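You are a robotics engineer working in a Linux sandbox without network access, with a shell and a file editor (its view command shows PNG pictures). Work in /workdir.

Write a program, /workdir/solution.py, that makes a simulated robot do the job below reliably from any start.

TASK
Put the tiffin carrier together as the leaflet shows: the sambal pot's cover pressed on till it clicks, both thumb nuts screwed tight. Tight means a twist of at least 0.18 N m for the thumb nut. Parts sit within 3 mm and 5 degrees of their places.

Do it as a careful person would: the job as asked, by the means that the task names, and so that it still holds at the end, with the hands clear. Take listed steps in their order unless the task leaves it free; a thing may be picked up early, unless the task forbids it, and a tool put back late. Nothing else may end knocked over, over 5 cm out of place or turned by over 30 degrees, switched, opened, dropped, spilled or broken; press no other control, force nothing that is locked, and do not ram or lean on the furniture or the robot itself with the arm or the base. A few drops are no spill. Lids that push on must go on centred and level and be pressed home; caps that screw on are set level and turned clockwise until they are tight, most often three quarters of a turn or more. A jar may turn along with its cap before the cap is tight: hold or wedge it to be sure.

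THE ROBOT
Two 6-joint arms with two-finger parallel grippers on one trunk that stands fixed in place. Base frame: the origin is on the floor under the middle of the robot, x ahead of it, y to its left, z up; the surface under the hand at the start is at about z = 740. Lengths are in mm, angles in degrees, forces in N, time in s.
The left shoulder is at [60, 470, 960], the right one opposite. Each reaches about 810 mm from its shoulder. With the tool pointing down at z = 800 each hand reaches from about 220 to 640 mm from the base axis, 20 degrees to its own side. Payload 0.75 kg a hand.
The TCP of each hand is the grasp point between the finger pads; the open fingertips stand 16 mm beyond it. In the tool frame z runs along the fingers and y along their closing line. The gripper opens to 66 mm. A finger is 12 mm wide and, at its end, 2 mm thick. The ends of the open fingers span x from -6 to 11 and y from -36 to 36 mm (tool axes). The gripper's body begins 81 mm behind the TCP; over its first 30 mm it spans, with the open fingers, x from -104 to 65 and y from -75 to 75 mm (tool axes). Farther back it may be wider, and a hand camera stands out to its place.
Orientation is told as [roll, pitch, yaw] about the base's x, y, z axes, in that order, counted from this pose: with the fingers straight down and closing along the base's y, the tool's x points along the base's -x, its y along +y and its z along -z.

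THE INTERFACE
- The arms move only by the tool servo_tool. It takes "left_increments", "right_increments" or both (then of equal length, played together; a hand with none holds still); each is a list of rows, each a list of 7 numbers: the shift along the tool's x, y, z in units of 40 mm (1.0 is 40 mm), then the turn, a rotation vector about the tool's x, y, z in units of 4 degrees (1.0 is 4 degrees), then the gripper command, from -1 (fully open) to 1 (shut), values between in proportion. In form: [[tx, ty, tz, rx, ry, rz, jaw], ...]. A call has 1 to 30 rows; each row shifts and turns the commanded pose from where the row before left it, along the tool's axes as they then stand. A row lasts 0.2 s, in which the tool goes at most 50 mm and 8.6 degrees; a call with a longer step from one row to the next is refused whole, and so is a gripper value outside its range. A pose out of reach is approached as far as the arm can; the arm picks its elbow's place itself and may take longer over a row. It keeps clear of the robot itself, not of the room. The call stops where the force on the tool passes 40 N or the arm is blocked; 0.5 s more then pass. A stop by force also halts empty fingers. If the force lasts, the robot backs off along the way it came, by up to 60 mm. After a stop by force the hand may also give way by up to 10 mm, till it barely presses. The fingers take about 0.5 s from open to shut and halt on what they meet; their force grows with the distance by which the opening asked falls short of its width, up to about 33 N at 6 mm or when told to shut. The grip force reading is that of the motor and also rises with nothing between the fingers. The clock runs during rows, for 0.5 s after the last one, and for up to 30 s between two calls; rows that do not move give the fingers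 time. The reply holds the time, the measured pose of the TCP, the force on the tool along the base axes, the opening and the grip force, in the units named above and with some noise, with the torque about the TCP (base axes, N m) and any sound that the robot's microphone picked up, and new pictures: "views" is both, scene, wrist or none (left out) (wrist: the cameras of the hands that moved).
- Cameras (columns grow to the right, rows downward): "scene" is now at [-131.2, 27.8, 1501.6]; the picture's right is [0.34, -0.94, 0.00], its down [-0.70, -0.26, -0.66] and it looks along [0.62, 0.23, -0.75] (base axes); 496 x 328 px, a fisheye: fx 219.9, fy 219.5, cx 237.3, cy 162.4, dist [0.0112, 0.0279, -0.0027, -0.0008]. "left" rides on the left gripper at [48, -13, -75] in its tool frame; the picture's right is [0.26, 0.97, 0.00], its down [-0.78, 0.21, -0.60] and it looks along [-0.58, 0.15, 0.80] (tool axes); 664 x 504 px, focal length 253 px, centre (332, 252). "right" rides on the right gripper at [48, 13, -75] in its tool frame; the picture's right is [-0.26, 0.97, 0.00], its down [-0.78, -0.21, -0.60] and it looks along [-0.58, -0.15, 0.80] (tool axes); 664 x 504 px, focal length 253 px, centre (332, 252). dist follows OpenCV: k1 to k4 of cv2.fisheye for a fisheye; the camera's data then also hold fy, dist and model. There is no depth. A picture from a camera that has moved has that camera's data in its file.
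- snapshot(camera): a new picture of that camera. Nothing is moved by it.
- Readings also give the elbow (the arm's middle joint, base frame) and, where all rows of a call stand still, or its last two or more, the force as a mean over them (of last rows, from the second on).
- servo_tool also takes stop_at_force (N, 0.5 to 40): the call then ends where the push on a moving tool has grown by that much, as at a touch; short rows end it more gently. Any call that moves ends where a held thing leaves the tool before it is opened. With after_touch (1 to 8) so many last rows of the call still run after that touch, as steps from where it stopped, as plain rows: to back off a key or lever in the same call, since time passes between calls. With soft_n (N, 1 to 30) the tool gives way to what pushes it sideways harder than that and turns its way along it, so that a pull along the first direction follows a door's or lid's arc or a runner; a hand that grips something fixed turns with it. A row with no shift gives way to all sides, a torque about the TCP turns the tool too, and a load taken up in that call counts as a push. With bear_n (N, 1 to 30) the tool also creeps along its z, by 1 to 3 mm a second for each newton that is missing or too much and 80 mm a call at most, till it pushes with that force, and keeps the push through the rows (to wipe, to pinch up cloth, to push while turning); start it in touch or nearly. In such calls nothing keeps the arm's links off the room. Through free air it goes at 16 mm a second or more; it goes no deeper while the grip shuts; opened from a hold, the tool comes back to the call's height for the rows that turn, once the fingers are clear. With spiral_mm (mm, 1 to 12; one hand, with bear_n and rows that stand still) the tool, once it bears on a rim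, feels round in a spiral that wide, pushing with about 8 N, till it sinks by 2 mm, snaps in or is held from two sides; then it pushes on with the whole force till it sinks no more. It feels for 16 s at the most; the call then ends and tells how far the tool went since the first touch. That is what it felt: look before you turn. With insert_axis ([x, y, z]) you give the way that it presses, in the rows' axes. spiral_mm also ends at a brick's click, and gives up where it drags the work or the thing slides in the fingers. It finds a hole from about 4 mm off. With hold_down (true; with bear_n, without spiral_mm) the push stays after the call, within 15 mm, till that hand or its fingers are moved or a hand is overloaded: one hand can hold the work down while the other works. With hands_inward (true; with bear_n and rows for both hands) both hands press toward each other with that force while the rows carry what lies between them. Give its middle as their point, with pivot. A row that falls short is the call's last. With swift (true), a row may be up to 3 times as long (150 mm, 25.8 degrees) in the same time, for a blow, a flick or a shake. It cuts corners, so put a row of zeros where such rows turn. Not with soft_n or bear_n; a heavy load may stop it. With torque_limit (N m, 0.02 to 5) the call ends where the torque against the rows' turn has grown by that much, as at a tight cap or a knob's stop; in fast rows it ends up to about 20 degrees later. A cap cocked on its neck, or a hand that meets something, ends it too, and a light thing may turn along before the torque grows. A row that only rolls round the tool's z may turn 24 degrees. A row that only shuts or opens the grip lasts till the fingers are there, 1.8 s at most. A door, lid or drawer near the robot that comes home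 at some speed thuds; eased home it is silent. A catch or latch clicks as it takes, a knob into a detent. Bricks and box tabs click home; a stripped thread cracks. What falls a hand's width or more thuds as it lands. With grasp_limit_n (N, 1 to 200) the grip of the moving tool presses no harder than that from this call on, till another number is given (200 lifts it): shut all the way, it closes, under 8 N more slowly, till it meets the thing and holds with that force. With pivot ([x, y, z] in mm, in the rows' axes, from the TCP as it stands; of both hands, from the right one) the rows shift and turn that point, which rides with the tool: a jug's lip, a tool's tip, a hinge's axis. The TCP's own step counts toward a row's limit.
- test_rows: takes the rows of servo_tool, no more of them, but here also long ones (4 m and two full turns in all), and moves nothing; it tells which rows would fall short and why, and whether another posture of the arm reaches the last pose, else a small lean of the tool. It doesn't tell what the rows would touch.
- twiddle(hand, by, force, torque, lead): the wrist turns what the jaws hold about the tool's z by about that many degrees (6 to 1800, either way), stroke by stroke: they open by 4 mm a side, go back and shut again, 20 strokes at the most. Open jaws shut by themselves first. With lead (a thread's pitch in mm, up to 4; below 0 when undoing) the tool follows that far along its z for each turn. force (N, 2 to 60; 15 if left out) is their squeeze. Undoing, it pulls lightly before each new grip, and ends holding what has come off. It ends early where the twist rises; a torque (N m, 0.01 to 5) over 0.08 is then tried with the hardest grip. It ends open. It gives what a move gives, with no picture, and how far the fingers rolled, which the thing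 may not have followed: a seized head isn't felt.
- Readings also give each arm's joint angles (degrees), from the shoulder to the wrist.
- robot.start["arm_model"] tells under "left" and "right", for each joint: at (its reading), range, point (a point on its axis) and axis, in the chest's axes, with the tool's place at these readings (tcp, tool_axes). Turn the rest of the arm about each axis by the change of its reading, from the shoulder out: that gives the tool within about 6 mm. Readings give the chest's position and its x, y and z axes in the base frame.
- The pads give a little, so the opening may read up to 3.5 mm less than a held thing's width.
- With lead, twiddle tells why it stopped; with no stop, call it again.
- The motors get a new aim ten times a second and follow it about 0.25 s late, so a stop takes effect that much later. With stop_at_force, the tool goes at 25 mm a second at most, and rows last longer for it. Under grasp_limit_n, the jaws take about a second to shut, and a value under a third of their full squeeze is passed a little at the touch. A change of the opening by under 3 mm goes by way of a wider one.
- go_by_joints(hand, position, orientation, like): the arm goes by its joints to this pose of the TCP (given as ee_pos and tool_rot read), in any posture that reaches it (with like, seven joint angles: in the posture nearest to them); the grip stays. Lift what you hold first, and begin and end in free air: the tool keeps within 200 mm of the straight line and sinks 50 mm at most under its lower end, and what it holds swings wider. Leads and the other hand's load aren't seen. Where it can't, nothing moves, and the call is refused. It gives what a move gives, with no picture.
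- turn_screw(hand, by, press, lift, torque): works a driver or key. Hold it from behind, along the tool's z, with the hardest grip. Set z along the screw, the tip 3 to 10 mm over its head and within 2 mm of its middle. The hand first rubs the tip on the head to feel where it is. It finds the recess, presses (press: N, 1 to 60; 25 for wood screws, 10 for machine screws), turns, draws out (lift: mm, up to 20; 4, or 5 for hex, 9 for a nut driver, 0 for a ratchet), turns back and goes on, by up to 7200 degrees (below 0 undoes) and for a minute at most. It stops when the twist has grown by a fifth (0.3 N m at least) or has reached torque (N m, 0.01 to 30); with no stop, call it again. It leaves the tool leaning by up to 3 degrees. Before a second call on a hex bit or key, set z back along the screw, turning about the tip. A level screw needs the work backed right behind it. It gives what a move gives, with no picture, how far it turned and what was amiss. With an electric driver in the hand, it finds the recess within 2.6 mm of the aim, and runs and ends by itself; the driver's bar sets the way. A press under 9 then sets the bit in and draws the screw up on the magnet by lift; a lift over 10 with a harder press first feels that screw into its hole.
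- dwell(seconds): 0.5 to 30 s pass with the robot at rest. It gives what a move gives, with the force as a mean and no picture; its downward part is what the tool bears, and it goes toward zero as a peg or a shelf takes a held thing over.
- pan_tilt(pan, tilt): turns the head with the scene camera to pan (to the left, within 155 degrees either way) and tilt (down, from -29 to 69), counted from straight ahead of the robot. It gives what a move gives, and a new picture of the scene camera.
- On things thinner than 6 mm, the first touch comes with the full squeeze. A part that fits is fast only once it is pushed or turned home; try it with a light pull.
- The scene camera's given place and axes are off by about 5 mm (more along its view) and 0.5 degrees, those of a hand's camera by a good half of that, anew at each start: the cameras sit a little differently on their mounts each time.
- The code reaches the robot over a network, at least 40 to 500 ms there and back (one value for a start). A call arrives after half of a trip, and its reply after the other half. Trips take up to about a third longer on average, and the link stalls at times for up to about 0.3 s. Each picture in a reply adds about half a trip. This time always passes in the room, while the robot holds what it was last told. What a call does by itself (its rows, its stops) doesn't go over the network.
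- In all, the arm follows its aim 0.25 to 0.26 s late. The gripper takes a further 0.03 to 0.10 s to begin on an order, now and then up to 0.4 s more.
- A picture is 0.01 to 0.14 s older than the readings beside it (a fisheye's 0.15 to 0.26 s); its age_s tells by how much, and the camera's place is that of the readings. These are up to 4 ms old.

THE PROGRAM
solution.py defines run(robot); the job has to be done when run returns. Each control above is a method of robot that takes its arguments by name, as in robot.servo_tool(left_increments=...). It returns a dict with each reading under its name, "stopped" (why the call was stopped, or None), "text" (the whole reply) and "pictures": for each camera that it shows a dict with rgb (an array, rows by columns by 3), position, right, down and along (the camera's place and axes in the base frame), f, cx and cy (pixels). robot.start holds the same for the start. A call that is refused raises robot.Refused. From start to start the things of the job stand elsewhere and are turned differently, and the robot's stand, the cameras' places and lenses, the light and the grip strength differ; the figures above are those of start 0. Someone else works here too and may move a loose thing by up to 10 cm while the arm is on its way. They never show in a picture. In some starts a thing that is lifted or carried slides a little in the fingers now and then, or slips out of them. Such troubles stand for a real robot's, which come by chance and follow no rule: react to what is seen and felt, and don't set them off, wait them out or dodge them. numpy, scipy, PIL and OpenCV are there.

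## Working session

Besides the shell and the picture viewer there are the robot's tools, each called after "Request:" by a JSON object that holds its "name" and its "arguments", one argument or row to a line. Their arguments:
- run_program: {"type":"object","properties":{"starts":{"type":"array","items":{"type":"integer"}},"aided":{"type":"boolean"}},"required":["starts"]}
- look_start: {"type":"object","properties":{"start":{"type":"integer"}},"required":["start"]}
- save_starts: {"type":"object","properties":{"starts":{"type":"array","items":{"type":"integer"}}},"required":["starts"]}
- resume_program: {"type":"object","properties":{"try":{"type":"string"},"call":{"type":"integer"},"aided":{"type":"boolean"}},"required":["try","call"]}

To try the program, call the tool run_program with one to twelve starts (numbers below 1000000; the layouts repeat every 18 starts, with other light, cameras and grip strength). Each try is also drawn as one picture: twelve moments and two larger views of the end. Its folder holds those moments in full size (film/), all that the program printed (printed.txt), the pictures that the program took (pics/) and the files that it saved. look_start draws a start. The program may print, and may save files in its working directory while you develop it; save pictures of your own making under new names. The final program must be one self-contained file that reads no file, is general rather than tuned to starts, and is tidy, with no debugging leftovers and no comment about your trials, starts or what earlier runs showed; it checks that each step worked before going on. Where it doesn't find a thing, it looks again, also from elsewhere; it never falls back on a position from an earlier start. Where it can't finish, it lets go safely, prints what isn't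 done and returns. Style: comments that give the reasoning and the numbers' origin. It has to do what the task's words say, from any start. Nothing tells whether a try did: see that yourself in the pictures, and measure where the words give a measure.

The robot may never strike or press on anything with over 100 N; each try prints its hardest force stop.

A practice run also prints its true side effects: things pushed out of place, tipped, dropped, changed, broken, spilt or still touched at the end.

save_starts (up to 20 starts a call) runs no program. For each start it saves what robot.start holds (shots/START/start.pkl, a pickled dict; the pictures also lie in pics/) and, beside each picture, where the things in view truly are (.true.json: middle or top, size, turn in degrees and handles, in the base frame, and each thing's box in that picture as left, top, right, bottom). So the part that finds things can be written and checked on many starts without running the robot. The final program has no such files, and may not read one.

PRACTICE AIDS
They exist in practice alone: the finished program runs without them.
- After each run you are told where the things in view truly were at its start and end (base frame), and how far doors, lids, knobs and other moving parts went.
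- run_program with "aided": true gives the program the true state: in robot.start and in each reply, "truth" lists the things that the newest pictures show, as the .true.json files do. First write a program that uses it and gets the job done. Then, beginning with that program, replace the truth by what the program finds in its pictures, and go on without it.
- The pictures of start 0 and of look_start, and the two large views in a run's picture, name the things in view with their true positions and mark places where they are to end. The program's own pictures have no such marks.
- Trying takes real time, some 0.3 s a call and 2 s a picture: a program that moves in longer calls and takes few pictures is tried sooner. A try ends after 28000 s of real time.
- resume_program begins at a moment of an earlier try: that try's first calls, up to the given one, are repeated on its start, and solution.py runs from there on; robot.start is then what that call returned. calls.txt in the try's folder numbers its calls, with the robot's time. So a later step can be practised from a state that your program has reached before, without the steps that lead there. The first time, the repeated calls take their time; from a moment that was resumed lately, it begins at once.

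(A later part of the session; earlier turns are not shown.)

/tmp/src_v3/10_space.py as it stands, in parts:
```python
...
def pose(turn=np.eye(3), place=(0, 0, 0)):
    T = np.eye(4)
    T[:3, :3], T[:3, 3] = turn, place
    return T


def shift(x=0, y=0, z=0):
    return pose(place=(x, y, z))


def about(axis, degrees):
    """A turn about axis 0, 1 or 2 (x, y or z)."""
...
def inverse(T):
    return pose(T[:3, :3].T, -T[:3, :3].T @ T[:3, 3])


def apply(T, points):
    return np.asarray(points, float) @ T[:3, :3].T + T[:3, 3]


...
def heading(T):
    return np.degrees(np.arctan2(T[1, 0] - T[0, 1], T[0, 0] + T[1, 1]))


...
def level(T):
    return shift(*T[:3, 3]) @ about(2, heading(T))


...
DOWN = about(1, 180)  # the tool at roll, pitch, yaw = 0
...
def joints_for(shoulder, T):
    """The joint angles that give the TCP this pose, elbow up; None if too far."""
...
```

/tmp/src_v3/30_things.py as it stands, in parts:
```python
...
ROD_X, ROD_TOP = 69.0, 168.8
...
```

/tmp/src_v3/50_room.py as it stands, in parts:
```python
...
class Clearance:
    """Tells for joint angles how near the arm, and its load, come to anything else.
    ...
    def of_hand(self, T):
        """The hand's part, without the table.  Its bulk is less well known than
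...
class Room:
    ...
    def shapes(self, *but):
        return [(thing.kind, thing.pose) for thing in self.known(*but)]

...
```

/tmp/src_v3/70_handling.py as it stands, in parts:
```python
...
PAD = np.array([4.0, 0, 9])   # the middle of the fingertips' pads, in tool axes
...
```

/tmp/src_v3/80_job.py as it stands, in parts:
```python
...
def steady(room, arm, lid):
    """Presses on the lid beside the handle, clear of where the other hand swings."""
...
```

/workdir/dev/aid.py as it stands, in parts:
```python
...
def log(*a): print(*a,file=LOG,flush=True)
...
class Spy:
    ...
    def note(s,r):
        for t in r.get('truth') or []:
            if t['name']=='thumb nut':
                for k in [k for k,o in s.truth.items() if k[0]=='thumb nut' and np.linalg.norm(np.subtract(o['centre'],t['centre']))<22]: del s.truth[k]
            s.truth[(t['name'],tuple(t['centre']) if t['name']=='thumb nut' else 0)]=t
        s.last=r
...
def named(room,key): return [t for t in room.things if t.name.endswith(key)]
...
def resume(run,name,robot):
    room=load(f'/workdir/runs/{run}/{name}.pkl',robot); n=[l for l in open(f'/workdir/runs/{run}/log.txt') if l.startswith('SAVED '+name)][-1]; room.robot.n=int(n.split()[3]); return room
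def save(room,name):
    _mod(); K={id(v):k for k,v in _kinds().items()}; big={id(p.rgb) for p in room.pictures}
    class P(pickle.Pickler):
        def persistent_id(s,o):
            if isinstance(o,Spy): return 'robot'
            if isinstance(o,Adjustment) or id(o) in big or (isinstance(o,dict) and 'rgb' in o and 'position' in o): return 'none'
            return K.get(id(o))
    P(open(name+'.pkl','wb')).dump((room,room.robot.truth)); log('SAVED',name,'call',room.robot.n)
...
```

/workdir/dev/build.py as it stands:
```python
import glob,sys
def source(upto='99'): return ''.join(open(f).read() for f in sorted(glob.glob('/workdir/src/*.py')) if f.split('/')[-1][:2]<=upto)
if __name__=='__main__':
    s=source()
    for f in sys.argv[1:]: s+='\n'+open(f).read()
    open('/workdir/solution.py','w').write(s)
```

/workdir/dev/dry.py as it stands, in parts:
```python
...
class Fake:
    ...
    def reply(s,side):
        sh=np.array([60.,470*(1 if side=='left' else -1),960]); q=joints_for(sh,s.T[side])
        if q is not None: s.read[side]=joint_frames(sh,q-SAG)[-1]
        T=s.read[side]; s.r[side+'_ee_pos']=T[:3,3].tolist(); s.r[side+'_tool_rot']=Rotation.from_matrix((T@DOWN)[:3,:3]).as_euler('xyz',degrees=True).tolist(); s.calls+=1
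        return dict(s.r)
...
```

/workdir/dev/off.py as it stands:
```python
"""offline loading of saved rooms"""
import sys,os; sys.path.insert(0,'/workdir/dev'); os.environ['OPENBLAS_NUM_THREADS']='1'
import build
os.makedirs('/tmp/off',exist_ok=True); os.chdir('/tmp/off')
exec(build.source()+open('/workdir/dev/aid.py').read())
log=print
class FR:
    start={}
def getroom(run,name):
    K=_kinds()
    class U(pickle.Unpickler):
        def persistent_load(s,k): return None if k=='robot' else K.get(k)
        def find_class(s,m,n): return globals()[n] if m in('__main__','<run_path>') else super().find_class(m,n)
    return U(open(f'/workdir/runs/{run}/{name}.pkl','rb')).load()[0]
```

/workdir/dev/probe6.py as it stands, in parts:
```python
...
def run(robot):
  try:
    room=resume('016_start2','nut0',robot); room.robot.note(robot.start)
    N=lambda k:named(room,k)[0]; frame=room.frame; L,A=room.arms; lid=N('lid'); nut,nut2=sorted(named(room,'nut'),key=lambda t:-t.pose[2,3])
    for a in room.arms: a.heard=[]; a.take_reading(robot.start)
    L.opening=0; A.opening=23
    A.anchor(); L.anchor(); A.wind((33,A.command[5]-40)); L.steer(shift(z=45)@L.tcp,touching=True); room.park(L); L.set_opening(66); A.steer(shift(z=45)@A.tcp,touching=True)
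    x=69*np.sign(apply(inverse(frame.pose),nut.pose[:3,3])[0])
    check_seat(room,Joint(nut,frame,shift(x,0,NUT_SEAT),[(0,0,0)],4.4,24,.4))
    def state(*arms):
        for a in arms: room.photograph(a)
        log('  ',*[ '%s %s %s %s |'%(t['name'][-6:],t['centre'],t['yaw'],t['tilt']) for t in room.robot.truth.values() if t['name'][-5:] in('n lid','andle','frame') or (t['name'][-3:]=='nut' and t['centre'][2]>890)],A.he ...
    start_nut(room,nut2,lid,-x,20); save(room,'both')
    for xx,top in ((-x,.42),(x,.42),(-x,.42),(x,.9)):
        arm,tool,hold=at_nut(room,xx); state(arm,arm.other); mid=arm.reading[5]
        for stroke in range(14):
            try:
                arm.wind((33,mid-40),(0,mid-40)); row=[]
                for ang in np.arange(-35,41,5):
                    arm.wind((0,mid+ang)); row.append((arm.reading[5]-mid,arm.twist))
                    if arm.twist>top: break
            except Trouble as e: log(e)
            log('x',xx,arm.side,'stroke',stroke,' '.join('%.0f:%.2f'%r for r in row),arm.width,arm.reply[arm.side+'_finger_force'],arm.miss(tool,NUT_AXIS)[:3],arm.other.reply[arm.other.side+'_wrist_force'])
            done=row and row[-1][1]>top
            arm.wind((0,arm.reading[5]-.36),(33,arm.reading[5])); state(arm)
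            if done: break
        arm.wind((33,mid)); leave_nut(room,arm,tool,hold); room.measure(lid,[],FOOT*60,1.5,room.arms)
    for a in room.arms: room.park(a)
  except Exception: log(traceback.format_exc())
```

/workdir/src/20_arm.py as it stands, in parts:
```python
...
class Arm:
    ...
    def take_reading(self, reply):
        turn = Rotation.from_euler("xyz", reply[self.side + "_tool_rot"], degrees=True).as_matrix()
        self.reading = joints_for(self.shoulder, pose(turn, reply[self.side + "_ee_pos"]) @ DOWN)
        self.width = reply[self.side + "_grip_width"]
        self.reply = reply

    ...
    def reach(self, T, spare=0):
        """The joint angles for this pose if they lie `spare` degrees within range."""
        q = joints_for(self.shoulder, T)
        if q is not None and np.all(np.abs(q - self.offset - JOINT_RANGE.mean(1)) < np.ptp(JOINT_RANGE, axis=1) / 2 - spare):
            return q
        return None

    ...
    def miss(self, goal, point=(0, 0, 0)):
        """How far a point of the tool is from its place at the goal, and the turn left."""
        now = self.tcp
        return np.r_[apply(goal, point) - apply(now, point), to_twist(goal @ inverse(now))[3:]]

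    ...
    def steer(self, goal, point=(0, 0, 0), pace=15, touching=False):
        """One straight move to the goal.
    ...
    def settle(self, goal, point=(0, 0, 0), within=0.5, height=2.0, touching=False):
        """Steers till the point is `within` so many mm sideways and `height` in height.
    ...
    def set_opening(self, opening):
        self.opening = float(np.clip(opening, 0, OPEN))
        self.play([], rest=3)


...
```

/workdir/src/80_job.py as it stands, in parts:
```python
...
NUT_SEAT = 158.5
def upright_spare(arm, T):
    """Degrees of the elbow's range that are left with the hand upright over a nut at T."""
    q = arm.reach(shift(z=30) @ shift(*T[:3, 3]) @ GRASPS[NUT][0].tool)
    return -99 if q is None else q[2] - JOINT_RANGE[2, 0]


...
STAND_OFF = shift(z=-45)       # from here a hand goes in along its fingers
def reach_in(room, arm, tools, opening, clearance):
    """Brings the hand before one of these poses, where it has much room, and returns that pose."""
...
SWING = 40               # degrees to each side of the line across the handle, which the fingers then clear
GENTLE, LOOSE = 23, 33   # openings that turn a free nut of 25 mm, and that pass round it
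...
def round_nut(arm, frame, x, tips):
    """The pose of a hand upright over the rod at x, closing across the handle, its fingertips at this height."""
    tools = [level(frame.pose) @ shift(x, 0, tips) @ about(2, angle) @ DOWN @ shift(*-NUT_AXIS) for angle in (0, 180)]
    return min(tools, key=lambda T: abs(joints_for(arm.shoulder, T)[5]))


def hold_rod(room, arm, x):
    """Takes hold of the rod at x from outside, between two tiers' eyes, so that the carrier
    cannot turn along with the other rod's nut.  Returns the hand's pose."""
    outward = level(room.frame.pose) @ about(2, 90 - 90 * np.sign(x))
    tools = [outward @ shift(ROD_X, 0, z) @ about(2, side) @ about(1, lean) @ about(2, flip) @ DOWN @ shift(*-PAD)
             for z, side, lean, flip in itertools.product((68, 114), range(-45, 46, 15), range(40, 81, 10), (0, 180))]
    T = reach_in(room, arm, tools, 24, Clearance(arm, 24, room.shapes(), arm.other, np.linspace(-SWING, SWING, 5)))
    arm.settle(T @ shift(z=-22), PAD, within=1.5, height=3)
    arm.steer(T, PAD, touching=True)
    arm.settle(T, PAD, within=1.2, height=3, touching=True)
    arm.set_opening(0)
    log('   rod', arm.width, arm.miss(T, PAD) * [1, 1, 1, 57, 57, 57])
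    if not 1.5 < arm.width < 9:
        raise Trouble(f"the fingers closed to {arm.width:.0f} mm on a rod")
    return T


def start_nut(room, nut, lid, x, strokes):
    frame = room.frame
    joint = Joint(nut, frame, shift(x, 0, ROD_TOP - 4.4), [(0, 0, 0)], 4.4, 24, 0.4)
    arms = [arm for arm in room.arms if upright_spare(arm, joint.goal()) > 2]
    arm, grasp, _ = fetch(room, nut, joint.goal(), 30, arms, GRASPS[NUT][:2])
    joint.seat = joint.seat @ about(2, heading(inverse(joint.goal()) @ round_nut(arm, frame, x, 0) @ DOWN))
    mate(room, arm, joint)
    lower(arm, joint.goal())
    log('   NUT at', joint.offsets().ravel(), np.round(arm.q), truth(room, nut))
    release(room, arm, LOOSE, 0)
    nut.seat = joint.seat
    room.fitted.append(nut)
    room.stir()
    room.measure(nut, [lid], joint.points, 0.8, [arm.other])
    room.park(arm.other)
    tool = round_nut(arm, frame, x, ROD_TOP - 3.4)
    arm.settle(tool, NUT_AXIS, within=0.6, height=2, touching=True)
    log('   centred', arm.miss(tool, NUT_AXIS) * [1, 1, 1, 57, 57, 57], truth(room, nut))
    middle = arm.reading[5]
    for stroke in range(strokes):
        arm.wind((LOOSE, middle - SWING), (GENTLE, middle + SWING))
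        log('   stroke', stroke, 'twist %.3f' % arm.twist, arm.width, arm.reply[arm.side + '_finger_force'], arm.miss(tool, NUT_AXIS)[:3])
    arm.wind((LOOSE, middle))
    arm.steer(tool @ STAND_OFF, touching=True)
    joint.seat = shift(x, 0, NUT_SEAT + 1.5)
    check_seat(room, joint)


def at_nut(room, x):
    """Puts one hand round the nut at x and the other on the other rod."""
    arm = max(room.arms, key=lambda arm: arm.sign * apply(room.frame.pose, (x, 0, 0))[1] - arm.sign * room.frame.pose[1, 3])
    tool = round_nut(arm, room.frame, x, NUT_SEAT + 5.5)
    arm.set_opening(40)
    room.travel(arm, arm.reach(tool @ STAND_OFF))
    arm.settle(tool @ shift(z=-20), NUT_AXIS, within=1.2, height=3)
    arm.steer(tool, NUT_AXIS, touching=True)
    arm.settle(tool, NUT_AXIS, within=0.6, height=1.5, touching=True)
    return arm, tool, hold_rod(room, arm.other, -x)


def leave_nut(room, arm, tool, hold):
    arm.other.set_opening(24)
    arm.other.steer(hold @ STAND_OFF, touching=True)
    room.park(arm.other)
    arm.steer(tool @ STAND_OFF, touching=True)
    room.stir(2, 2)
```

```bash
cd /workdir; cat > /tmp/t1.py <<'EOF'
exec(open('/workdir/dev/off.py').read())
room=getroom('018_start2','both')
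for site in [shift(330,0,740)@about(2,a) for a in (-15,-25,-35,-45,-60)]+[shift(350,0,740)@about(2,a) for a in (-15,-35,-45)]+[shift(380,20,740)@about(2,45)]:
  room.frame.stay.pose=site
  for t in room.fitted: t.stay.pose=site@t.seat
  for x in (69,-69):
    for arm in room.arms:
        tool=round_nut(arm,room.frame,x,NUT_SEAT+5.5) if upright_spare(arm,site@shift(x,0,ROD_TOP))>0 else None
        if tool is None: continue
        arm.reading=joints_for(arm.shoulder,tool)-arm.offset; arm.width=arm.opening=33; o=arm.other
        cl=Clearance(o,38,room.shapes(),arm,np.linspace(-SWING,SWING,5))
        outward = level(room.frame.pose) @ about(2, 90 + 90 * np.sign(x)); R=[]; nr=0
        for side, lean, flip in itertools.product(range(-45, 46, 15), range(0, 61, 10), (0, 180)):
            T=outward @ shift(ROD_X, 0, NUT_SEAT+10) @ about(2, side) @ about(1, lean) @ about(2, flip) @ DOWN @ shift(*-PAD)
            e=[o.reach(T@STAND_OFF,4),o.reach(T,4)]
            if e[0] is None or e[1] is None: continue
            nr+=1; R.append((round(cl.of_hand(T),1),round(min(map(cl.between_arms,e)),1),round(cl.of_hand(T@STAND_OFF),1),side,lean,flip))
        R.sort(key=lambda r:-(2*min(r[0],8)+min(r[1],r[2],25)-abs(r[3])/10))
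        print(site[:2,3],round(heading(site)),apply(site,(x,0,0))[:2].round(),arm.side,nr,sum(min(r[:3])>3 for r in R),[tuple(map(float,r)) for r in R[:2]])
EOF
python3 /tmp/t1.py
```

```text
[330.   0.] -15 [397. -18.] right 88 17 [(6.3, 21.5, 24.8, -45.0, 40.0, 0.0), (6.5, 18.7, 25.8, -30.0, 30.0, 0.0)]
[330.   0.] -15 [263.  18.] left 31 7 [(6.4, 30.1, 23.9, -30.0, 60.0, 0.0), (4.1, 26.3, 24.0, -45.0, 60.0, 0.0)]
[330.   0.] -15 [263.  18.] right 0 0 []
[330.   0.] -25 [393. -29.] right 82 23 [(6.5, 25.2, 24.8, -30.0, 40.0, 0.0), (6.1, 25.1, 20.4, 0.0, 30.0, 0.0)]
[330.   0.] -25 [267.  29.] left 52 12 [(6.1, 37.3, 24.0, -15.0, 60.0, 0.0), (6.1, 25.5, 24.0, -15.0, 60.0, 180.0)]
[330.   0.] -25 [267.  29.] right 0 0 []
[330.   0.] -35 [387. -40.] right 84 31 [(6.1, 28.1, 25.7, 0.0, 30.0, 0.0), (6.1, 33.2, 24.8, -15.0, 40.0, 0.0)]
[330.   0.] -35 [273.  40.] left 65 17 [(6.2, 25.8, 24.5, 0.0, 50.0, 0.0), (6.2, 40.0, 24.2, 0.0, 60.0, 0.0)]
[330.   0.] -35 [273.  40.] right 0 0 []
[330.   0.] -45 [379. -49.] right 80 6 [(6.1, 12.1, 15.0, 0.0, 50.0, 180.0), (6.1, 25.8, 11.4, 0.0, 50.0, 0.0)]
[330.   0.] -45 [281.  49.] left 78 20 [(6.2, 25.8, 24.5, 0.0, 50.0, 0.0), (6.2, 40.0, 24.2, 0.0, 60.0, 0.0)]
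[330.   0.] -45 [281.  49.] right 0 0 []
[330.   0.] -60 [364. -60.] right 84 13 [(6.5, 26.1, 24.0, -30.0, 60.0, 0.0), (6.2, 21.6, 24.0, 15.0, 50.0, 0.0)]
[330.   0.] -60 [296.  60.] left 90 23 [(6.2, 25.8, 24.5, 0.0, 50.0, 0.0), (6.2, 40.0, 24.2, 0.0, 60.0, 0.0)]
[350.   0.] -15 [283.  18.] left 18 7 [(6.4, 30.1, 23.9, -30.0, 60.0, 0.0), (4.1, 26.3, 24.0, -45.0, 60.0, 0.0)]
[350.   0.] -15 [283.  18.] right 0 0 []
[350.   0.] -35 [407. -40.] right 82 37 [(6.1, 28.1, 25.7, 0.0, 30.0, 0.0), (6.1, 38.5, 24.7, 0.0, 40.0, 0.0)]
[350.   0.] -35 [293.  40.] left 54 12 [(6.1, 37.3, 24.0, -15.0, 60.0, 0.0), (6.1, 25.5, 24.0, -15.0, 60.0, 180.0)]
[350.   0.] -35 [293.  40.] right 0 0 []
[350.   0.] -45 [399. -49.] right 84 10 [(6.1, 25.8, 24.0, 0.0, 50.0, 0.0), (6.5, 14.7, 24.2, -30.0, 50.0, 0.0)]
[350.   0.] -45 [301.  49.] left 69 17 [(6.2, 25.8, 24.5, 0.0, 50.0, 0.0), (6.2, 40.0, 24.2, 0.0, 60.0, 0.0)]
[380.  20.] 45 [429.  69.] left 82 13 [(6.1, 21.6, 24.2, -15.0, 50.0, 0.0), (6.5, 17.5, 14.2, -30.0, 50.0, 0.0)]
[380.  20.] 45 [331. -29.] right 64 17 [(6.2, 25.8, 24.5, 0.0, 50.0, 0.0), (6.2, 40.0, 24.2, 0.0, 60.0, 0.0)]
```

```bash
cd /workdir; head -2 runs/018_start2/calls.txt; tail -16 runs/018_start2/calls.txt | tr '\n' ';'; grep -n "^67[5-9] \|^68[0-9] " runs/018_start2/text.txt | cut -c1-60
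python3 - <<'EOF'
p='src/80_job.py'; s=open(p).read()
a=s.index('def hold_rod'); b=s.index('def start_nut')
s=s[:a]+'''def steady(room, arm, x):
    """Holds the carrier by the nut at x, so that it cannot turn along with the other one.  The
    hand leans away from its fellow, and pinches too lightly to undo a tight nut.  Returns its pose."""
    outward = level(room.frame.pose) @ about(2, 90 - 90 * np.sign(x)) @ shift(ROD_X, 0, NUT_SEAT + 10)
    tools = [outward @ about(2, side) @ about(1, lean) @ about(2, flip) @ DOWN @ shift(*-PAD)
             for side, lean, flip in itertools.product(range(-45, 46, 15), range(20, 61, 5), (0, 180))]
    T = reach_in(room, arm, tools, 40, Clearance(arm, 40, room.shapes(), arm.other, np.linspace(-SWING, SWING, 5)))
    arm.settle(T @ shift(z=-25), PAD, within=1.5, height=3)
    arm.steer(T, PAD, touching=True)
    arm.settle(T, PAD, within=1.2, height=2, touching=True)
    arm.set_opening(GENTLE + 0.5)
    log('   steady', arm.width, arm.reply[arm.side + '_finger_force'], arm.miss(T, PAD) * [1, 1, 1, 57, 57, 57])
    return T


'''+s[b:]
s=s.replace("hold_rod(room, arm.other, -x)","steady(room, arm.other, -x)").replace("arm.other.set_opening(24)","arm.other.set_opening(40)")
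open(p,'w').write(s)
p='dev/probe6.py'; s=open(p).read()
a=s.index("    room=resume"); b=s.index("    def state")
s=s[:a]+'''    room=resume('018_start2','both',robot); room.robot.note(robot.start)
    N=lambda k:named(room,k)[0]; frame=room.frame; L,A=room.arms; lid=N('lid')
    for a in room.arms: a.take_reading(robot.start)
    x=69*np.sign(apply(inverse(frame.pose),(270,10,900))[0])
'''+s[b:].replace("    start_nut(room,nut2,lid,-x,20); save(room,'both')\n","")
open(p,'w').write(s)
EOF
python3 dev/build.py dev/aid.py dev/probe6.py
```

```text
1 1.4 s go_by_joints
2 2.2 s go_by_joints
713 1328.9 s snapshot;714 1334.4 s servo_tool;715 1334.5 s snapshot;716 1336.9 s servo_tool;717 1340.2 s servo_tool;718 1344.8 s servo_tool;719 1349.0 s servo_tool;720 1350.1 s servo_tool;721 1351.3 s servo_tool;722 1352.6 s servo_tool;723 1353.7 s servo_tool;724 1354.7 s servo_tool;725 1355.8 s servo_tool;726 1356.8 s servo_tool;727 1357.9 s servo_tool;728 1360.2 s servo_tool;107:675 snapshot taken
108:676 servo_tool t: 1334.4 | left_ee_pos: [421.5, 94.2, 98
109:677 snapshot taken
110:678 servo_tool t: 1336.9 | left_ee_pos: [421.9, 93.8, 98
111:679 servo_tool t: 1340.2 | left_ee_pos: [304.8, 396.1, 1
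112:680 servo_tool t: 1344.8 | left_ee_pos: [304.4, 396.4, 1
113:681 servo_tool t: 1349.0 | left_ee_pos: [304.1, 396.8, 1
114:682 servo_tool t: 1350.1 | left_ee_pos: [304.1, 396.8, 1
115:683 servo_tool t: 1351.3 | left_ee_pos: [304.0, 396.9, 1
116:684 servo_tool t: 1352.6 | left_ee_pos: [303.9, 397.0, 1
117:685 servo_tool t: 1353.7 | left_ee_pos: [303.9, 397.0, 1
118:686 servo_tool t: 1354.7 | left_ee_pos: [303.9, 397.1, 1
119:687 servo_tool t: 1355.8 | left_ee_pos: [303.8, 397.1, 1
120:688 servo_tool t: 1356.8 | left_ee_pos: [303.8, 397.1, 1
121:689 servo_tool t: 1357.9 | left_ee_pos: [303.8, 397.2, 1
```

Request:
{"name": "resume_program", "arguments": {
  "try": "018_start2",
  "call": 715,
  "aided": true
}}

```text
start 2: the program ran to its end; ended at 2185 s after 592 calls; force stops 0; side effects: none; picture: runs/019_start2/film.png
truly, at the start (base frame, mm): tiffin frame middle [496.0, 44.0, 824.0], turned -92.0 degrees; green tiffin tier middle [391.0, 407.0, 769.0], turned -90.0 degrees; yellow tiffin tier middle [555.0, 368.0, 769.0], turned 167.0 degrees; pink tiffin tier middle [332.0, 46.0, 765.0], turned 120.0 degrees; tier divider middle [394.0, 267.0, 762.0], turned -90.0 degrees; sambal pot middle [341.0, 218.0, 759.0], turned 177.0 degrees; tiffin lid middle [438.0, -351.0, 757.0], turned -179.0 degrees; tiffin handle middle [682.0, -347.0, 766.0], turned -86.0 degrees; sambal pot cover middle [608.0, -338.0, 750.0], turned -127.0 degrees; thumb nut middle [624.0, -39.0, 748.0], turned -26.0 degrees; thumb nut middle [361.0, -207.0, 752.0], turned 92.0 degrees; black tier tray middle [464.0, 347.0, 747.0], turned -90.0 degrees; black lid tray middle [492.0, -275.0, 745.0], turned -89.0 degrees
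truly, at the end (base frame, mm): tiffin frame middle [355.0, -31.0, 824.0], turned -32.0 degrees; green tiffin tier middle [355.0, -31.0, 770.0], turned 148.0 degrees; yellow tiffin tier middle [355.0, -31.0, 816.0], turned 148.0 degrees; pink tiffin tier middle [355.0, -31.0, 862.0], turned 147.0 degrees; tiffin lid middle [355.0, -31.0, 894.0], turned 148.0 degrees; tiffin handle middle [356.0, -30.0, 918.0], turned -32.0 degrees; thumb nut middle [297.0, 6.0, 906.0], turned -63.0 degrees; thumb nut middle [414.0, -67.0, 906.0], turned -114.0 degrees; black tier tray middle [465.0, 347.0, 747.0], turned -90.0 degrees; black lid tray middle [492.0, -275.0, 745.0], turned -89.0 degrees
```

```bash
cd /workdir; grep -v "^   look\|^   view" runs/019_start2/log.txt | cut -c1-300
```

```text
reach_in left mark 36.1 tilt 40 [266.08  18.08 912.88] [-70.   5.  26.  27.  23. 143.] 41
   steady 25.5 5.7 [-0.7   0.74 -1.4   0.31  0.5   0.32]
    frame [334.0, -18.0, 824.0] -24.0 0 | in lid [334.0, -18.0, 894.0] 156.0 0 | handle [335.0, -18.0, 918.0] -24.0 0 | mb nut [450.0, -200.0, 988.0] 30.0 0 | mb nut [266.0, 11.0, 983.0] -83.0 1 | mb nut [267.0, 9.0, 936.0] -83.0 0 | mb nut [318.0, -197.0, 989.0] -10.0 1 | mb nut [271.0, 10.0, 907.0
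x -69.0 right stroke 0 -35:0.12 -30:0.13 -25:0.14 -20:0.10 -16:0.15 -11:0.14 -6:0.13 -0:0.12 5:0.11 9:0.14 14:0.16 19:0.13 24:0.11 29:0.13 34:0.11 40:0.11 24.4 20.0 [0.93 1.29 0.55] [0.9, -1.6, -0.6]
    frame [334.0, -19.0, 824.0] -26.0 0 | in lid [333.0, -19.0, 894.0] 154.0 0 | handle [334.0, -19.0, 918.0] -26.0 0 | mb nut [450.0, -200.0, 988.0] 30.0 0 | mb nut [266.0, 11.0, 983.0] -83.0 1 | mb nut [267.0, 9.0, 936.0] -83.0 0 | mb nut [318.0, -197.0, 989.0] -10.0 1 | mb nut [271.0, 11.0, 907.0
x -69.0 right stroke 1 -36:0.09 -30:0.12 -25:0.12 -20:0.09 -15:0.11 -10:0.12 -5:0.10 -1:0.12 5:0.13 10:0.13 15:0.13 20:0.12 25:0.12 29:0.12 35:0.13 40:0.11 24.7 20.3 [-0.45  0.28 -1.36] [0.5, -0.9, 0.1]
    frame [334.0, -18.0, 824.0] -25.0 0 | in lid [334.0, -17.0, 894.0] 155.0 0 | handle [335.0, -17.0, 918.0] -25.0 0 | mb nut [450.0, -200.0, 988.0] 30.0 0 | mb nut [266.0, 11.0, 983.0] -83.0 1 | mb nut [267.0, 9.0, 936.0] -83.0 0 | mb nut [318.0, -197.0, 989.0] -10.0 1 | mb nut [271.0, 11.0, 907.0
x -69.0 right stroke 2 -36:0.10 -31:0.16 -25:0.10 -21:0.14 -15:0.13 -10:0.13 -6:0.11 -0:0.13 4:0.09 9:0.14 15:0.13 19:0.13 25:0.13 30:0.12 35:0.11 40:0.07 25.2 20.5 [ 0.46  1.14 -1.67] [1.0, -1.2, 0.1]
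    frame [334.0, -18.0, 824.0] -25.0 0 | in lid [334.0, -18.0, 894.0] 155.0 0 | handle [334.0, -18.0, 918.0] -25.0 0 | mb nut [450.0, -200.0, 988.0] 30.0 0 | mb nut [266.0, 11.0, 983.0] -83.0 1 | mb nut [267.0, 9.0, 936.0] -83.0 0 | mb nut [318.0, -197.0, 989.0] -10.0 1 | mb nut [271.0, 11.0, 907.0
x -69.0 right stroke 3 -36:0.11 -31:0.11 -26:0.14 -20:0.16 -15:0.13 -10:0.12 -6:0.10 -1:0.12 4:0.11 10:0.12 15:0.16 19:0.12 24:0.12 30:0.11 35:0.13 39:0.08 24.4 19.6 [ 0.17  0.3  -1.26] [1.5, -0.5, -0.8]
    frame [334.0, -18.0, 824.0] -25.0 0 | in lid [334.0, -18.0, 894.0] 155.0 0 | handle [334.0, -18.0, 918.0] -25.0 0 | mb nut [450.0, -200.0, 988.0] 30.0 0 | mb nut [266.0, 11.0, 983.0] -83.0 1 | mb nut [267.0, 9.0, 936.0] -83.0 0 | mb nut [318.0, -197.0, 989.0] -10.0 1 | mb nut [271.0, 12.0, 907.0
x -69.0 right stroke 4 -36:0.09 -30:0.11 -25:0.11 -20:0.15 -16:0.11 -10:0.12 -5:0.13 -0:0.11 4:0.09 10:0.13 15:0.15 20:0.11 24:0.10 29:0.12 34:0.09 39:0.14 25.0 19.6 [ 0.05  0.59 -0.67] [0.3, -0.4, -0.3]
    frame [334.0, -18.0, 824.0] -25.0 0 | in lid [334.0, -18.0, 894.0] 155.0 0 | handle [334.0, -18.0, 918.0] -25.0 0 | mb nut [450.0, -200.0, 988.0] 30.0 0 | mb nut [266.0, 11.0, 983.0] -83.0 1 | mb nut [267.0, 9.0, 936.0] -83.0 0 | mb nut [318.0, -197.0, 989.0] -10.0 1 | mb nut [271.0, 12.0, 907.0
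x -69.0 right stroke 5 -35:0.10 -30:0.15 -25:0.11 -21:0.16 -16:0.12 -11:0.10 -6:0.15 -1:0.10 4:0.12 9:0.13 14:0.15 19:0.12 24:0.15 30:0.12 35:0.14 39:0.12 24.4 20.0 [ 0.89  0.02 -0.75] [0.4, -0.1, 0.5]
    frame [334.0, -18.0, 824.0] -26.0 0 | in lid [334.0, -18.0, 894.0] 154.0 0 | handle [334.0, -18.0, 918.0] -26.0 0 | mb nut [450.0, -200.0, 988.0] 30.0 0 | mb nut [266.0, 11.0, 983.0] -83.0 1 | mb nut [267.0, 9.0, 936.0] -83.0 0 | mb nut [318.0, -197.0, 989.0] -10.0 1 | mb nut [271.0, 12.0, 907.0
x -69.0 right stroke 6 -36:0.15 -31:0.12 -26:0.13 -21:0.11 -15:0.13 -11:0.12 -6:0.12 -1:0.12 4:0.15 9:0.15 14:0.22 19:0.22 24:0.21 29:0.19 34:0.23 39:0.26 24.4 19.6 [0.55 1.17 0.66] [0.3, -0.6, -0.3]
    frame [334.0, -18.0, 824.0] -26.0 0 | in lid [334.0, -18.0, 894.0] 154.0 0 | handle [335.0, -18.0, 918.0] -26.0 0 | mb nut [450.0, -200.0, 988.0] 30.0 0 | mb nut [266.0, 11.0, 983.0] -83.0 1 | mb nut [267.0, 9.0, 936.0] -83.0 0 | mb nut [318.0, -197.0, 989.0] -10.0 1 | mb nut [272.0, 12.0, 907.0
x -69.0 right stroke 7 -35:0.11 -30:0.13 -25:0.17 -21:0.26 -16:0.30 -11:0.31 -6:0.29 -1:0.32 4:0.38 9:0.28 14:0.28 19:0.16 24:0.13 29:0.28 34:0.33 39:0.30 24.7 19.8 [ 0.81  0.71 -0.14] [0.1, 0.1, -0.5]
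    frame [334.0, -18.0, 824.0] -26.0 0 | in lid [334.0, -18.0, 894.0] 154.0 0 | handle [335.0, -18.0, 918.0] -26.0 0 | mb nut [450.0, -200.0, 988.0] 30.0 0 | mb nut [266.0, 11.0, 983.0] -83.0 1 | mb nut [267.0, 9.0, 936.0] -83.0 0 | mb nut [318.0, -197.0, 989.0] -10.0 1 | mb nut [272.0, 12.0, 907.0
x -69.0 right stroke 8 -36:0.16 -31:0.20 -26:0.36 -21:0.34 -16:0.30 -11:0.18 -6:0.21 -1:0.25 5:0.15 9:0.39 14:0.46 23.7 20.4 [ 4.68 -1.76  0.49] [0.1, 0.8, -0.1]
    frame [334.0, -18.0, 824.0] -26.0 0 | in lid [334.0, -18.0, 894.0] 154.0 0 | handle [335.0, -18.0, 918.0] -26.0 0 | mb nut [450.0, -200.0, 988.0] 30.0 0 | mb nut [266.0, 11.0, 983.0] -83.0 1 | mb nut [267.0, 9.0, 936.0] -83.0 0 | mb nut [318.0, -197.0, 989.0] -10.0 1 | mb nut [272.0, 12.0, 907.0
  measured blur 0.80 true [334.0, -18.0, 894.0] yaw 154.0 tilt 0 | est [334.8 -17.7 893.3] yaw -25.1 tilt 0.1
reach_in right mark 36.3 tilt 60 [403.41 -55.33 909.52] [ 27.  42. -20.  59.  85.  67.] 25
   steady 25.5 5.9 [ 0.61  0.    1.16  0.08 -0.2  -0.05]
    frame [335.0, -18.0, 824.0] -25.0 0 | in lid [335.0, -18.0, 894.0] 155.0 0 | handle [336.0, -18.0, 918.0] -25.0 0 | mb nut [450.0, -200.0, 988.0] 30.0 0 | mb nut [266.0, 11.0, 983.0] -83.0 1 | mb nut [267.0, 9.0, 936.0] -83.0 0 | mb nut [318.0, -197.0, 989.0] -10.0 1 | mb nut [273.0, 12.0, 907.0
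x 69.0 left stroke 0 -36:0.19 -30:0.16 -26:0.20 -20:0.13 -16:0.20 -11:0.18 -5:0.20 -0:0.23 4:0.24 9:0.18 15:0.21 19:0.28 24:0.26 29:0.23 34:0.28 39:0.31 24.4 20.1 [-0.66 -0.96  0.47] [-1.8, -0.7, -0.5]
    frame [335.0, -18.0, 824.0] -25.0 0 | in lid [335.0, -18.0, 894.0] 155.0 0 | handle [336.0, -18.0, 918.0] -25.0 0 | mb nut [450.0, -200.0, 988.0] 30.0 0 | mb nut [266.0, 11.0, 983.0] -83.0 1 | mb nut [267.0, 9.0, 936.0] -83.0 0 | mb nut [318.0, -197.0, 989.0] -10.0 1 | mb nut [273.0, 11.0, 906.0
x 69.0 left stroke 1 -36:0.22 -30:0.18 -26:0.15 -21:0.25 -16:0.32 -11:0.38 -6:0.38 -1:0.40 4:0.41 9:0.37 14:0.37 19:0.21 24:0.28 29:0.30 34:0.22 39:0.46 23.7 19.5 [ 1.01 -2.29  0.77] [-0.7, -1.6, 0.8]
    frame [337.0, -21.0, 824.0] -24.0 0 | in lid [337.0, -21.0, 894.0] 156.0 0 | handle [338.0, -21.0, 918.0] -24.0 0 | mb nut [450.0, -200.0, 988.0] 30.0 0 | mb nut [266.0, 11.0, 983.0] -83.0 1 | mb nut [267.0, 9.0, 936.0] -83.0 0 | mb nut [318.0, -197.0, 989.0] -10.0 1 | mb nut [274.0, 7.0, 906.0]
  measured blur 0.91 true [337.0, -21.0, 894.0] yaw 156.0 tilt 0 | est [337.2 -20.4 893.3] yaw -23.7 tilt 0.2
reach_in left mark 36.9 tilt 40 [269.43  14.51 912.79] [-70.   6.  25.  28.  23. 141.] 43
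   steady 25.5 5.9 [-0.3   0.4  -0.48  0.41 -0.22 -0.22]
    frame [337.0, -21.0, 824.0] -24.0 0 | in lid [337.0, -21.0, 894.0] 156.0 0 | handle [338.0, -21.0, 918.0] -24.0 0 | mb nut [450.0, -200.0, 988.0] 30.0 0 | mb nut [266.0, 11.0, 983.0] -83.0 1 | mb nut [267.0, 9.0, 936.0] -83.0 0 | mb nut [318.0, -197.0, 989.0] -10.0 1 | mb nut [274.0, 7.0, 906.0]
x -69.0 right stroke 0 -36:0.19 -30:0.17 -26:0.17 -21:0.30 -16:0.34 -11:0.31 -6:0.11 -0:0.17 4:0.22 10:0.19 14:0.07 19:0.14 25:0.09 30:0.09 34:0.28 38:1.04 19.0 20.7 [ 5.98 -3.97 -2.96] [1.0, 0.1, 1.9]
    frame [337.0, -23.0, 825.0] -30.0 0 | in lid [337.0, -23.0, 894.0] 150.0 0 | handle [338.0, -22.0, 918.0] -30.0 0 | mb nut [450.0, -200.0, 988.0] 30.0 0 | mb nut [266.0, 11.0, 983.0] -83.0 1 | mb nut [267.0, 9.0, 936.0] -83.0 0 | mb nut [318.0, -197.0, 989.0] -10.0 1 | mb nut [277.0, 12.0, 906.0
  measured blur 0.68 true [339.0, -25.0, 894.0] yaw 152.0 tilt 0 | est [338.4 -25.5 893.1] yaw -25.3 tilt 1.5
reach_in right mark 35.7 tilt 60 [406.39 -63.41 909.43] [ 26.  42. -20.  59.  86.  67.] 22
   steady 25.5 7.3 [ 0.46 -0.01  0.5  -0.12 -0.09  0.08]
    frame [340.0, -25.0, 824.0] -26.0 0 | in lid [340.0, -25.0, 894.0] 153.0 0 | handle [340.0, -25.0, 918.0] -26.0 0 | mb nut [450.0, -200.0, 988.0] 30.0 0 | mb nut [266.0, 11.0, 983.0] -83.0 1 | mb nut [267.0, 9.0, 936.0] -83.0 0 | mb nut [318.0, -197.0, 989.0] -10.0 1 | mb nut [278.0, 6.0, 906.0]
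TEXT 1023 ['stopped in row 3 (left hand): the held thing left the tool; the commanded pose is now the measured one']
the left arm was stopped: stopped in row 3 (left hand): the held thing left the tool; the commanded pose is now the measured one
x 69.0 left stroke 0 -36:0.21 -31:0.26 -26:0.31 -21:0.49 -16:0.46 -11:0.24 -6:0.28 -0:0.24 5:0.21 9:0.26 15:0.30 20:0.12 25:0.15 0.0 15.6 [10.52  2.88 -2.55] [-2.5, -0.6, -0.2]
    frame [341.0, -37.0, 824.0] -19.0 0 | in lid [341.0, -37.0, 894.0] 161.0 0 | handle [341.0, -37.0, 918.0] -19.0 0 | mb nut [450.0, -200.0, 988.0] 30.0 0 | mb nut [266.0, 11.0, 983.0] -83.0 1 | mb nut [267.0, 9.0, 936.0] -83.0 0 | mb nut [318.0, -197.0, 989.0] -10.0 1 | mb nut [275.0, -14.0, 906.
x 69.0 left stroke 1 -35:0.12 -30:0.11 -25:0.10 -20:0.12 -15:0.12 -10:0.11 -6:0.10 -0:0.09 5:0.13 9:0.15 14:0.15 19:0.11 24:0.09 29:0.14 34:0.09 39:0.09 0.0 14.8 [13.35  4.17 -2.85] [0.0, -0.7, -0.5]
    frame [346.0, -37.0, 824.0] -23.0 0 | in lid [346.0, -37.0, 894.0] 157.0 0 | handle [347.0, -36.0, 918.0] -23.0 0 | mb nut [450.0, -200.0, 988.0] 30.0 0 | mb nut [266.0, 11.0, 983.0] -83.0 1 | mb nut [267.0, 9.0, 936.0] -83.0 0 | mb nut [318.0, -197.0, 989.0] -10.0 1 | mb nut [283.0, -10.0, 906.
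x 69.0 left stroke 2 -35:0.09 -30:0.11 -25:0.07 -20:0.07 -15:0.08 -10:0.11 -5:0.09 -0:0.13 5:0.13 9:0.08 14:0.12 20:0.15 25:0.08 29:0.11 35:0.13 39:0.06 0.0 15.5 [10.35  3.82 -3.45] [1.7, -0.1, -1.3]
    frame [349.0, -34.0, 824.0] -26.0 0 | in lid [349.0, -34.0, 894.0] 154.0 0 | handle [350.0, -34.0, 918.0] -26.0 0 | mb nut [450.0, -200.0, 988.0] 30.0 0 | mb nut [266.0, 11.0, 983.0] -83.0 1 | mb nut [267.0, 9.0, 936.0] -83.0 0 | mb nut [318.0, -197.0, 989.0] -10.0 1 | mb nut [287.0, -4.0, 906.0
x 69.0 left stroke 3 -35:0.10 -30:0.10 -25:0.09 -20:0.08 -15:0.09 -10:0.12 -6:0.13 -0:0.15 5:0.09 9:0.13 15:0.11 20:0.15 25:0.10 29:0.11 35:0.14 40:0.08 0.0 16.1 [ 9.04  2.81 -2.65] [1.5, -0.6, 0.0]
    frame [351.0, -33.0, 824.0] -27.0 0 | in lid [351.0, -33.0, 894.0] 153.0 0 | handle [352.0, -33.0, 918.0] -27.0 0 | mb nut [450.0, -200.0, 988.0] 30.0 0 | mb nut [266.0, 11.0, 983.0] -83.0 1 | mb nut [267.0, 9.0, 936.0] -83.0 0 | mb nut [318.0, -197.0, 989.0] -10.0 1 | mb nut [290.0, -2.0, 906.0
x 69.0 left stroke 4 -35:0.12 -30:0.10 -25:0.13 -20:0.03 -15:0.10 -10:0.11 -5:0.10 -0:0.13 5:0.09 10:0.13 15:0.12 20:0.09 25:0.11 30:0.11 35:0.10 39:0.11 0.0 15.8 [ 9.29  2.17 -1.87] [2.3, -0.8, 0.7]
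    frame [353.0, -33.0, 824.0] -28.0 0 | in lid [353.0, -33.0, 894.0] 151.0 0 | handle [353.0, -33.0, 918.0] -28.0 0 | mb nut [450.0, -200.0, 988.0] 30.0 0 | mb nut [266.0, 11.0, 983.0] -83.0 1 | mb nut [267.0, 9.0, 936.0] -83.0 0 | mb nut [318.0, -197.0, 989.0] -10.0 1 | mb nut [292.0, 0.0, 906.0]
x 69.0 left stroke 5 -36:0.08 -30:0.11 -26:0.13 -20:0.08 -15:0.09 -10:0.10 -6:0.10 -0:0.10 5:0.12 10:0.12 15:0.09 20:0.12 25:0.10 30:0.08 35:0.12 40:0.13 0.0 15.5 [10.15  2.76 -3.13] [2.5, -1.1, -0.2]
    frame [354.0, -32.0, 824.0] -29.0 0 | in lid [354.0, -32.0, 894.0] 150.0 0 | handle [355.0, -32.0, 918.0] -29.0 0 | mb nut [450.0, -200.0, 988.0] 30.0 0 | mb nut [266.0, 11.0, 983.0] -83.0 1 | mb nut [267.0, 9.0, 936.0] -83.0 0 | mb nut [318.0, -197.0, 989.0] -10.0 1 | mb nut [294.0, 2.0, 906.0]
x 69.0 left stroke 6 -36:0.13 -30:0.11 -25:0.13 -20:0.11 -16:0.09 -10:0.09 -5:0.11 -0:0.10 4:0.09 9:0.11 15:0.09 20:0.08 24:0.12 30:0.07 35:0.12 40:0.10 0.0 16.1 [ 9.94  3.21 -2.55] [2.1, -0.6, -1.0]
    frame [355.0, -32.0, 825.0] -31.0 0 | in lid [355.0, -32.0, 894.0] 149.0 0 | handle [356.0, -31.0, 918.0] -31.0 0 | mb nut [450.0, -200.0, 988.0] 30.0 0 | mb nut [266.0, 11.0, 983.0] -83.0 1 | mb nut [267.0, 9.0, 936.0] -83.0 0 | mb nut [318.0, -197.0, 989.0] -10.0 1 | mb nut [295.0, 4.0, 906.0]
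x 69.0 left stroke 7 -35:0.10 -30:0.08 -25:0.12 -20:0.12 -15:0.13 -10:0.10 -6:0.11 -0:0.07 5:0.11 10:0.06 15:0.09 20:0.09 25:0.08 29:0.09 35:0.06 39:0.13 0.0 15.7 [ 9.47  2.25 -2.07] [1.9, -1.2, 0.9]
    frame [355.0, -30.0, 824.0] -32.0 0 | in lid [355.0, -30.0, 894.0] 148.0 0 | handle [356.0, -30.0, 918.0] -32.0 0 | mb nut [450.0, -200.0, 988.0] 30.0 0 | mb nut [266.0, 11.0, 983.0] -83.0 1 | mb nut [267.0, 9.0, 936.0] -83.0 0 | mb nut [318.0, -197.0, 989.0] -10.0 1 | mb nut [296.0, 6.0, 906.0]
TEXT 1160 ['stopped in row 2 (right hand): the held thing left the tool; the commanded pose is now the measured one']
the left arm was stopped: stopped in row 2 (right hand): the held thing left the tool; the commanded pose is now the measured one
x 69.0 left stroke 8 -35:0.10 -30:0.08 -25:0.12 -20:0.12 -15:0.13 -10:0.10 -6:0.11 -0:0.07 5:0.11 10:0.06 15:0.09 20:0.09 25:0.08 29:0.09 35:0.06 39:0.13 33.0 0.0 [14.04  4.56 -2.31] [-3.5, -0.7, 0.2]
    frame [355.0, -31.0, 824.0] -32.0 0 | in lid [355.0, -31.0, 894.0] 148.0 0 | handle [356.0, -30.0, 918.0] -32.0 0 | mb nut [450.0, -200.0, 988.0] 30.0 0 | mb nut [266.0, 11.0, 983.0] -83.0 1 | mb nut [267.0, 9.0, 936.0] -83.0 0 | mb nut [318.0, -197.0, 989.0] -10.0 1 | mb nut [296.0, 6.0, 906.0]
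x 69.0 left stroke 9 -35:0.11 -30:0.12 -25:0.09 -20:0.07 -15:0.11 -11:0.10 -5:0.11 -0:0.14 5:0.09 10:0.12 15:0.11 19:0.07 24:0.10 30:0.13 35:0.13 40:0.09 0.0 16.1 [11.87  5.77 -2.26] [-1.9, -0.4, -0.3]
    frame [355.0, -31.0, 824.0] -32.0 0 | in lid [355.0, -31.0, 894.0] 148.0 0 | handle [356.0, -30.0, 918.0] -32.0 0 | mb nut [450.0, -200.0, 988.0] 30.0 0 | mb nut [266.0, 11.0, 983.0] -83.0 1 | mb nut [267.0, 9.0, 936.0] -83.0 0 | mb nut [318.0, -197.0, 989.0] -10.0 1 | mb nut [296.0, 6.0, 906.0]
x 69.0 left stroke 10 -35:0.07 -30:0.06 -26:0.14 -20:0.14 -15:0.09 -11:0.08 -5:0.13 -1:0.12 5:0.10 9:0.13 15:0.11 20:0.09 25:0.12 30:0.14 35:0.13 40:0.11 0.0 16.0 [12.91  4.35 -2.02] [-0.8, -0.7, -0.6]
    frame [355.0, -31.0, 824.0] -32.0 0 | in lid [355.0, -31.0, 894.0] 148.0 0 | handle [356.0, -30.0, 918.0] -32.0 0 | mb nut [450.0, -200.0, 988.0] 30.0 0 | mb nut [266.0, 11.0, 983.0] -83.0 1 | mb nut [267.0, 9.0, 936.0] -83.0 0 | mb nut [318.0, -197.0, 989.0] -10.0 1 | mb nut [296.0, 6.0, 906.0]
x 69.0 left stroke 11 -35:0.13 -30:0.11 -25:0.12 -20:0.11 -15:0.12 -10:0.13 -5:0.13 -0:0.14 4:0.10 9:0.11 15:0.11 19:0.14 25:0.10 30:0.11 35:0.08 40:0.14 0.0 15.9 [12.2   4.91 -1.84] [-0.7, -0.3, 0.8]
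    frame [355.0, -31.0, 824.0] -32.0 0 | in lid [355.0, -31.0, 894.0] 148.0 0 | handle [356.0, -30.0, 918.0] -32.0 0 | mb nut [450.0, -200.0, 988.0] 30.0 0 | mb nut [266.0, 11.0, 983.0] -83.0 1 | mb nut [267.0, 9.0, 936.0] -83.0 0 | mb nut [318.0, -197.0, 989.0] -10.0 1 | mb nut [297.0, 6.0, 906.0]
x 69.0 left stroke 12 -35:0.11 -30:0.06 -25:0.09 -20:0.10 -15:0.10 -10:0.13 -6:0.11 -0:0.11 5:0.08 10:0.11 14:0.10 20:0.12 25:0.13 30:0.09 35:0.11 40:0.07 0.0 15.7 [12.97  4.99 -1.7 ] [0.5, 0.0, -0.2]
    frame [355.0, -31.0, 824.0] -32.0 0 | in lid [355.0, -31.0, 894.0] 148.0 0 | handle [356.0, -30.0, 918.0] -32.0 0 | mb nut [450.0, -200.0, 988.0] 30.0 0 | mb nut [266.0, 11.0, 983.0] -83.0 1 | mb nut [267.0, 9.0, 936.0] -83.0 0 | mb nut [318.0, -197.0, 989.0] -10.0 1 | mb nut [297.0, 6.0, 906.0]
x 69.0 left stroke 13 -35:0.12 -30:0.10 -25:0.11 -21:0.14 -16:0.08 -10:0.11 -5:0.05 -0:0.12 5:0.11 10:0.11 15:0.12 20:0.10 25:0.10 30:0.09 35:0.13 40:0.09 0.0 15.5 [12.52  5.09 -1.83] [-0.2, -0.6, 0.1]
    frame [355.0, -31.0, 824.0] -32.0 0 | in lid [355.0, -31.0, 894.0] 148.0 0 | handle [356.0, -30.0, 918.0] -32.0 0 | mb nut [450.0, -200.0, 988.0] 30.0 0 | mb nut [266.0, 11.0, 983.0] -83.0 1 | mb nut [267.0, 9.0, 936.0] -83.0 0 | mb nut [318.0, -197.0, 989.0] -10.0 1 | mb nut [297.0, 6.0, 906.0]
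  measured blur 0.66 true [355.0, -31.0, 894.0] yaw 148.0 tilt 0 | est [354.9 -30.6 893.3] yaw -28.1 tilt 0.3
```

```bash
cd /workdir; python3 - <<'EOF'
import re
n=0
for l in open('runs/019_start2/log.txt'):
    if l.startswith('x '): print(l[:24],end=' '); n+=1
    if l.startswith('    frame'):
        m=re.findall(r'(frame|nut) \[([\d.]+), ([-\d.]+), ([\d.]+)\] ([-\d.]+)',l)
        print([(a[:1],b,c,d,e) for a,b,c,d,e in m if a=='frame' or 900<float(d)<910][-3:], l.strip()[-30:].split('|')[-1])
    if n>14: break
EOF
ls runs/019_start2/pics | head -30 | tr '\n' ' '; grep -h -i "twiddle" runs/*/text.txt runs/*/printed.txt 2>/dev/null | cut -c1-100,900-1500 | head -5
```

```text
[('f', '334.0', '-18.0', '824.0', '-24.0'), ('n', '271.0', '10.0', '907.0', '44.0'), ('n', '398.0', '-45.0', '908.0', '115.0')]  [] []
x -69.0 right stroke 0 - [('f', '334.0', '-19.0', '824.0', '-26.0'), ('n', '271.0', '11.0', '907.0', '45.0'), ('n', '396.0', '-49.0', '908.0', '37.0')]  [] []
x -69.0 right stroke 1 - [('f', '334.0', '-18.0', '824.0', '-25.0'), ('n', '271.0', '11.0', '907.0', '46.0'), ('n', '397.0', '-47.0', '907.0', '-42.0')]  [] []
x -69.0 right stroke 2 - [('f', '334.0', '-18.0', '824.0', '-25.0'), ('n', '271.0', '11.0', '907.0', '46.0'), ('n', '396.0', '-48.0', '907.0', '-120.0')]  [] []
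x -69.0 right stroke 3 - [('f', '334.0', '-18.0', '824.0', '-25.0'), ('n', '271.0', '12.0', '907.0', '46.0'), ('n', '396.0', '-47.0', '907.0', '161.0')]  [] []
x -69.0 right stroke 4 - [('f', '334.0', '-18.0', '824.0', '-25.0'), ('n', '271.0', '12.0', '907.0', '46.0'), ('n', '396.0', '-47.0', '907.0', '82.0')]  [] []
x -69.0 right stroke 5 - [('f', '334.0', '-18.0', '824.0', '-26.0'), ('n', '271.0', '12.0', '907.0', '47.0'), ('n', '396.0', '-48.0', '907.0', '7.0')]  [] []
x -69.0 right stroke 6 - [('f', '334.0', '-18.0', '824.0', '-26.0'), ('n', '272.0', '12.0', '907.0', '48.0'), ('n', '396.0', '-48.0', '906.0', '-74.0')]  [] []
x -69.0 right stroke 7 - [('f', '334.0', '-18.0', '824.0', '-26.0'), ('n', '272.0', '12.0', '907.0', '48.0'), ('n', '396.0', '-48.0', '906.0', '-100.0')]  [] []
x -69.0 right stroke 8 - [('f', '334.0', '-18.0', '824.0', '-26.0'), ('n', '272.0', '12.0', '907.0', '49.0'), ('n', '396.0', '-48.0', '906.0', '-108.0')]  [] []
[('f', '335.0', '-18.0', '824.0', '-25.0'), ('n', '273.0', '12.0', '907.0', '50.0'), ('n', '398.0', '-47.0', '906.0', '-107.0')]  [] []
x 69.0 left stroke 0 -36 [('f', '335.0', '-18.0', '824.0', '-25.0'), ('n', '273.0', '11.0', '906.0', '-18.0'), ('n', '398.0', '-47.0', '906.0', '-107.0')]  [] []
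x 69.0 left stroke 1 -36 [('f', '337.0', '-21.0', '824.0', '-24.0'), ('n', '274.0', '7.0', '906.0', '-45.0'), ('n', '400.0', '-50.0', '906.0', '-106.0')]  [] []
[('f', '337.0', '-21.0', '824.0', '-24.0'), ('n', '274.0', '7.0', '906.0', '-45.0'), ('n', '400.0', '-49.0', '906.0', '-106.0')]  [] []
x -69.0 right stroke 0 - [('f', '337.0', '-23.0', '825.0', '-30.0'), ('n', '277.0', '12.0', '906.0', '-50.0'), ('n', '396.0', '-57.0', '906.0', '-112.0')]  [] []
[('f', '340.0', '-25.0', '824.0', '-26.0'), ('n', '278.0', '6.0', '906.0', '-46.0'), ('n', '401.0', '-56.0', '906.0', '-109.0')]  [] []
x 69.0 left stroke 0 -36 [('f', '341.0', '-37.0', '824.0', '-19.0'), ('n', '275.0', '-14.0', '906.0', '-51.0'), ('n', '406.0', '-60.0', '906.0', '-101.0')]  [] []
x 69.0 left stroke 1 -35 [('f', '346.0', '-37.0', '824.0', '-23.0'), ('n', '283.0', '-10.0', '906.0', '-54.0'), ('n', '410.0', '-63.0', '906.0', '-105.0')]  [] []
x 69.0 left stroke 2 -35 1000_right.json 1000_right.png 1019_left.json 1019_left.png 1038_left.json 1038_left.png 1044_left.json 1044_left.png 1061_right.json 1061_right.png 1062_left.json 1062_left.png 1081_right.json 1081_right.png 1089_left.json 1089_left.png 1091_left.json 1091_left.png 1116_left.json 1116_left.png 1117_right.json 1117_right.png 1135_left.json 1135_left.png 1154_left.json 1154_left.png 1173_left.json 1173_left.png 1193_left.json 1193_left.png 549 twiddle t: 992.8 | left_ee_pos: [318.8, 175.5, 969.9] | left_tool_rot: [-55.1, -39.2, -39.7] | l
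551 twiddle t: 1022.7 | left_ee_pos: [319.0, 175.6, 969.7] | left_tool_rot: [-55.2, -39.1, -39.6] | 
```

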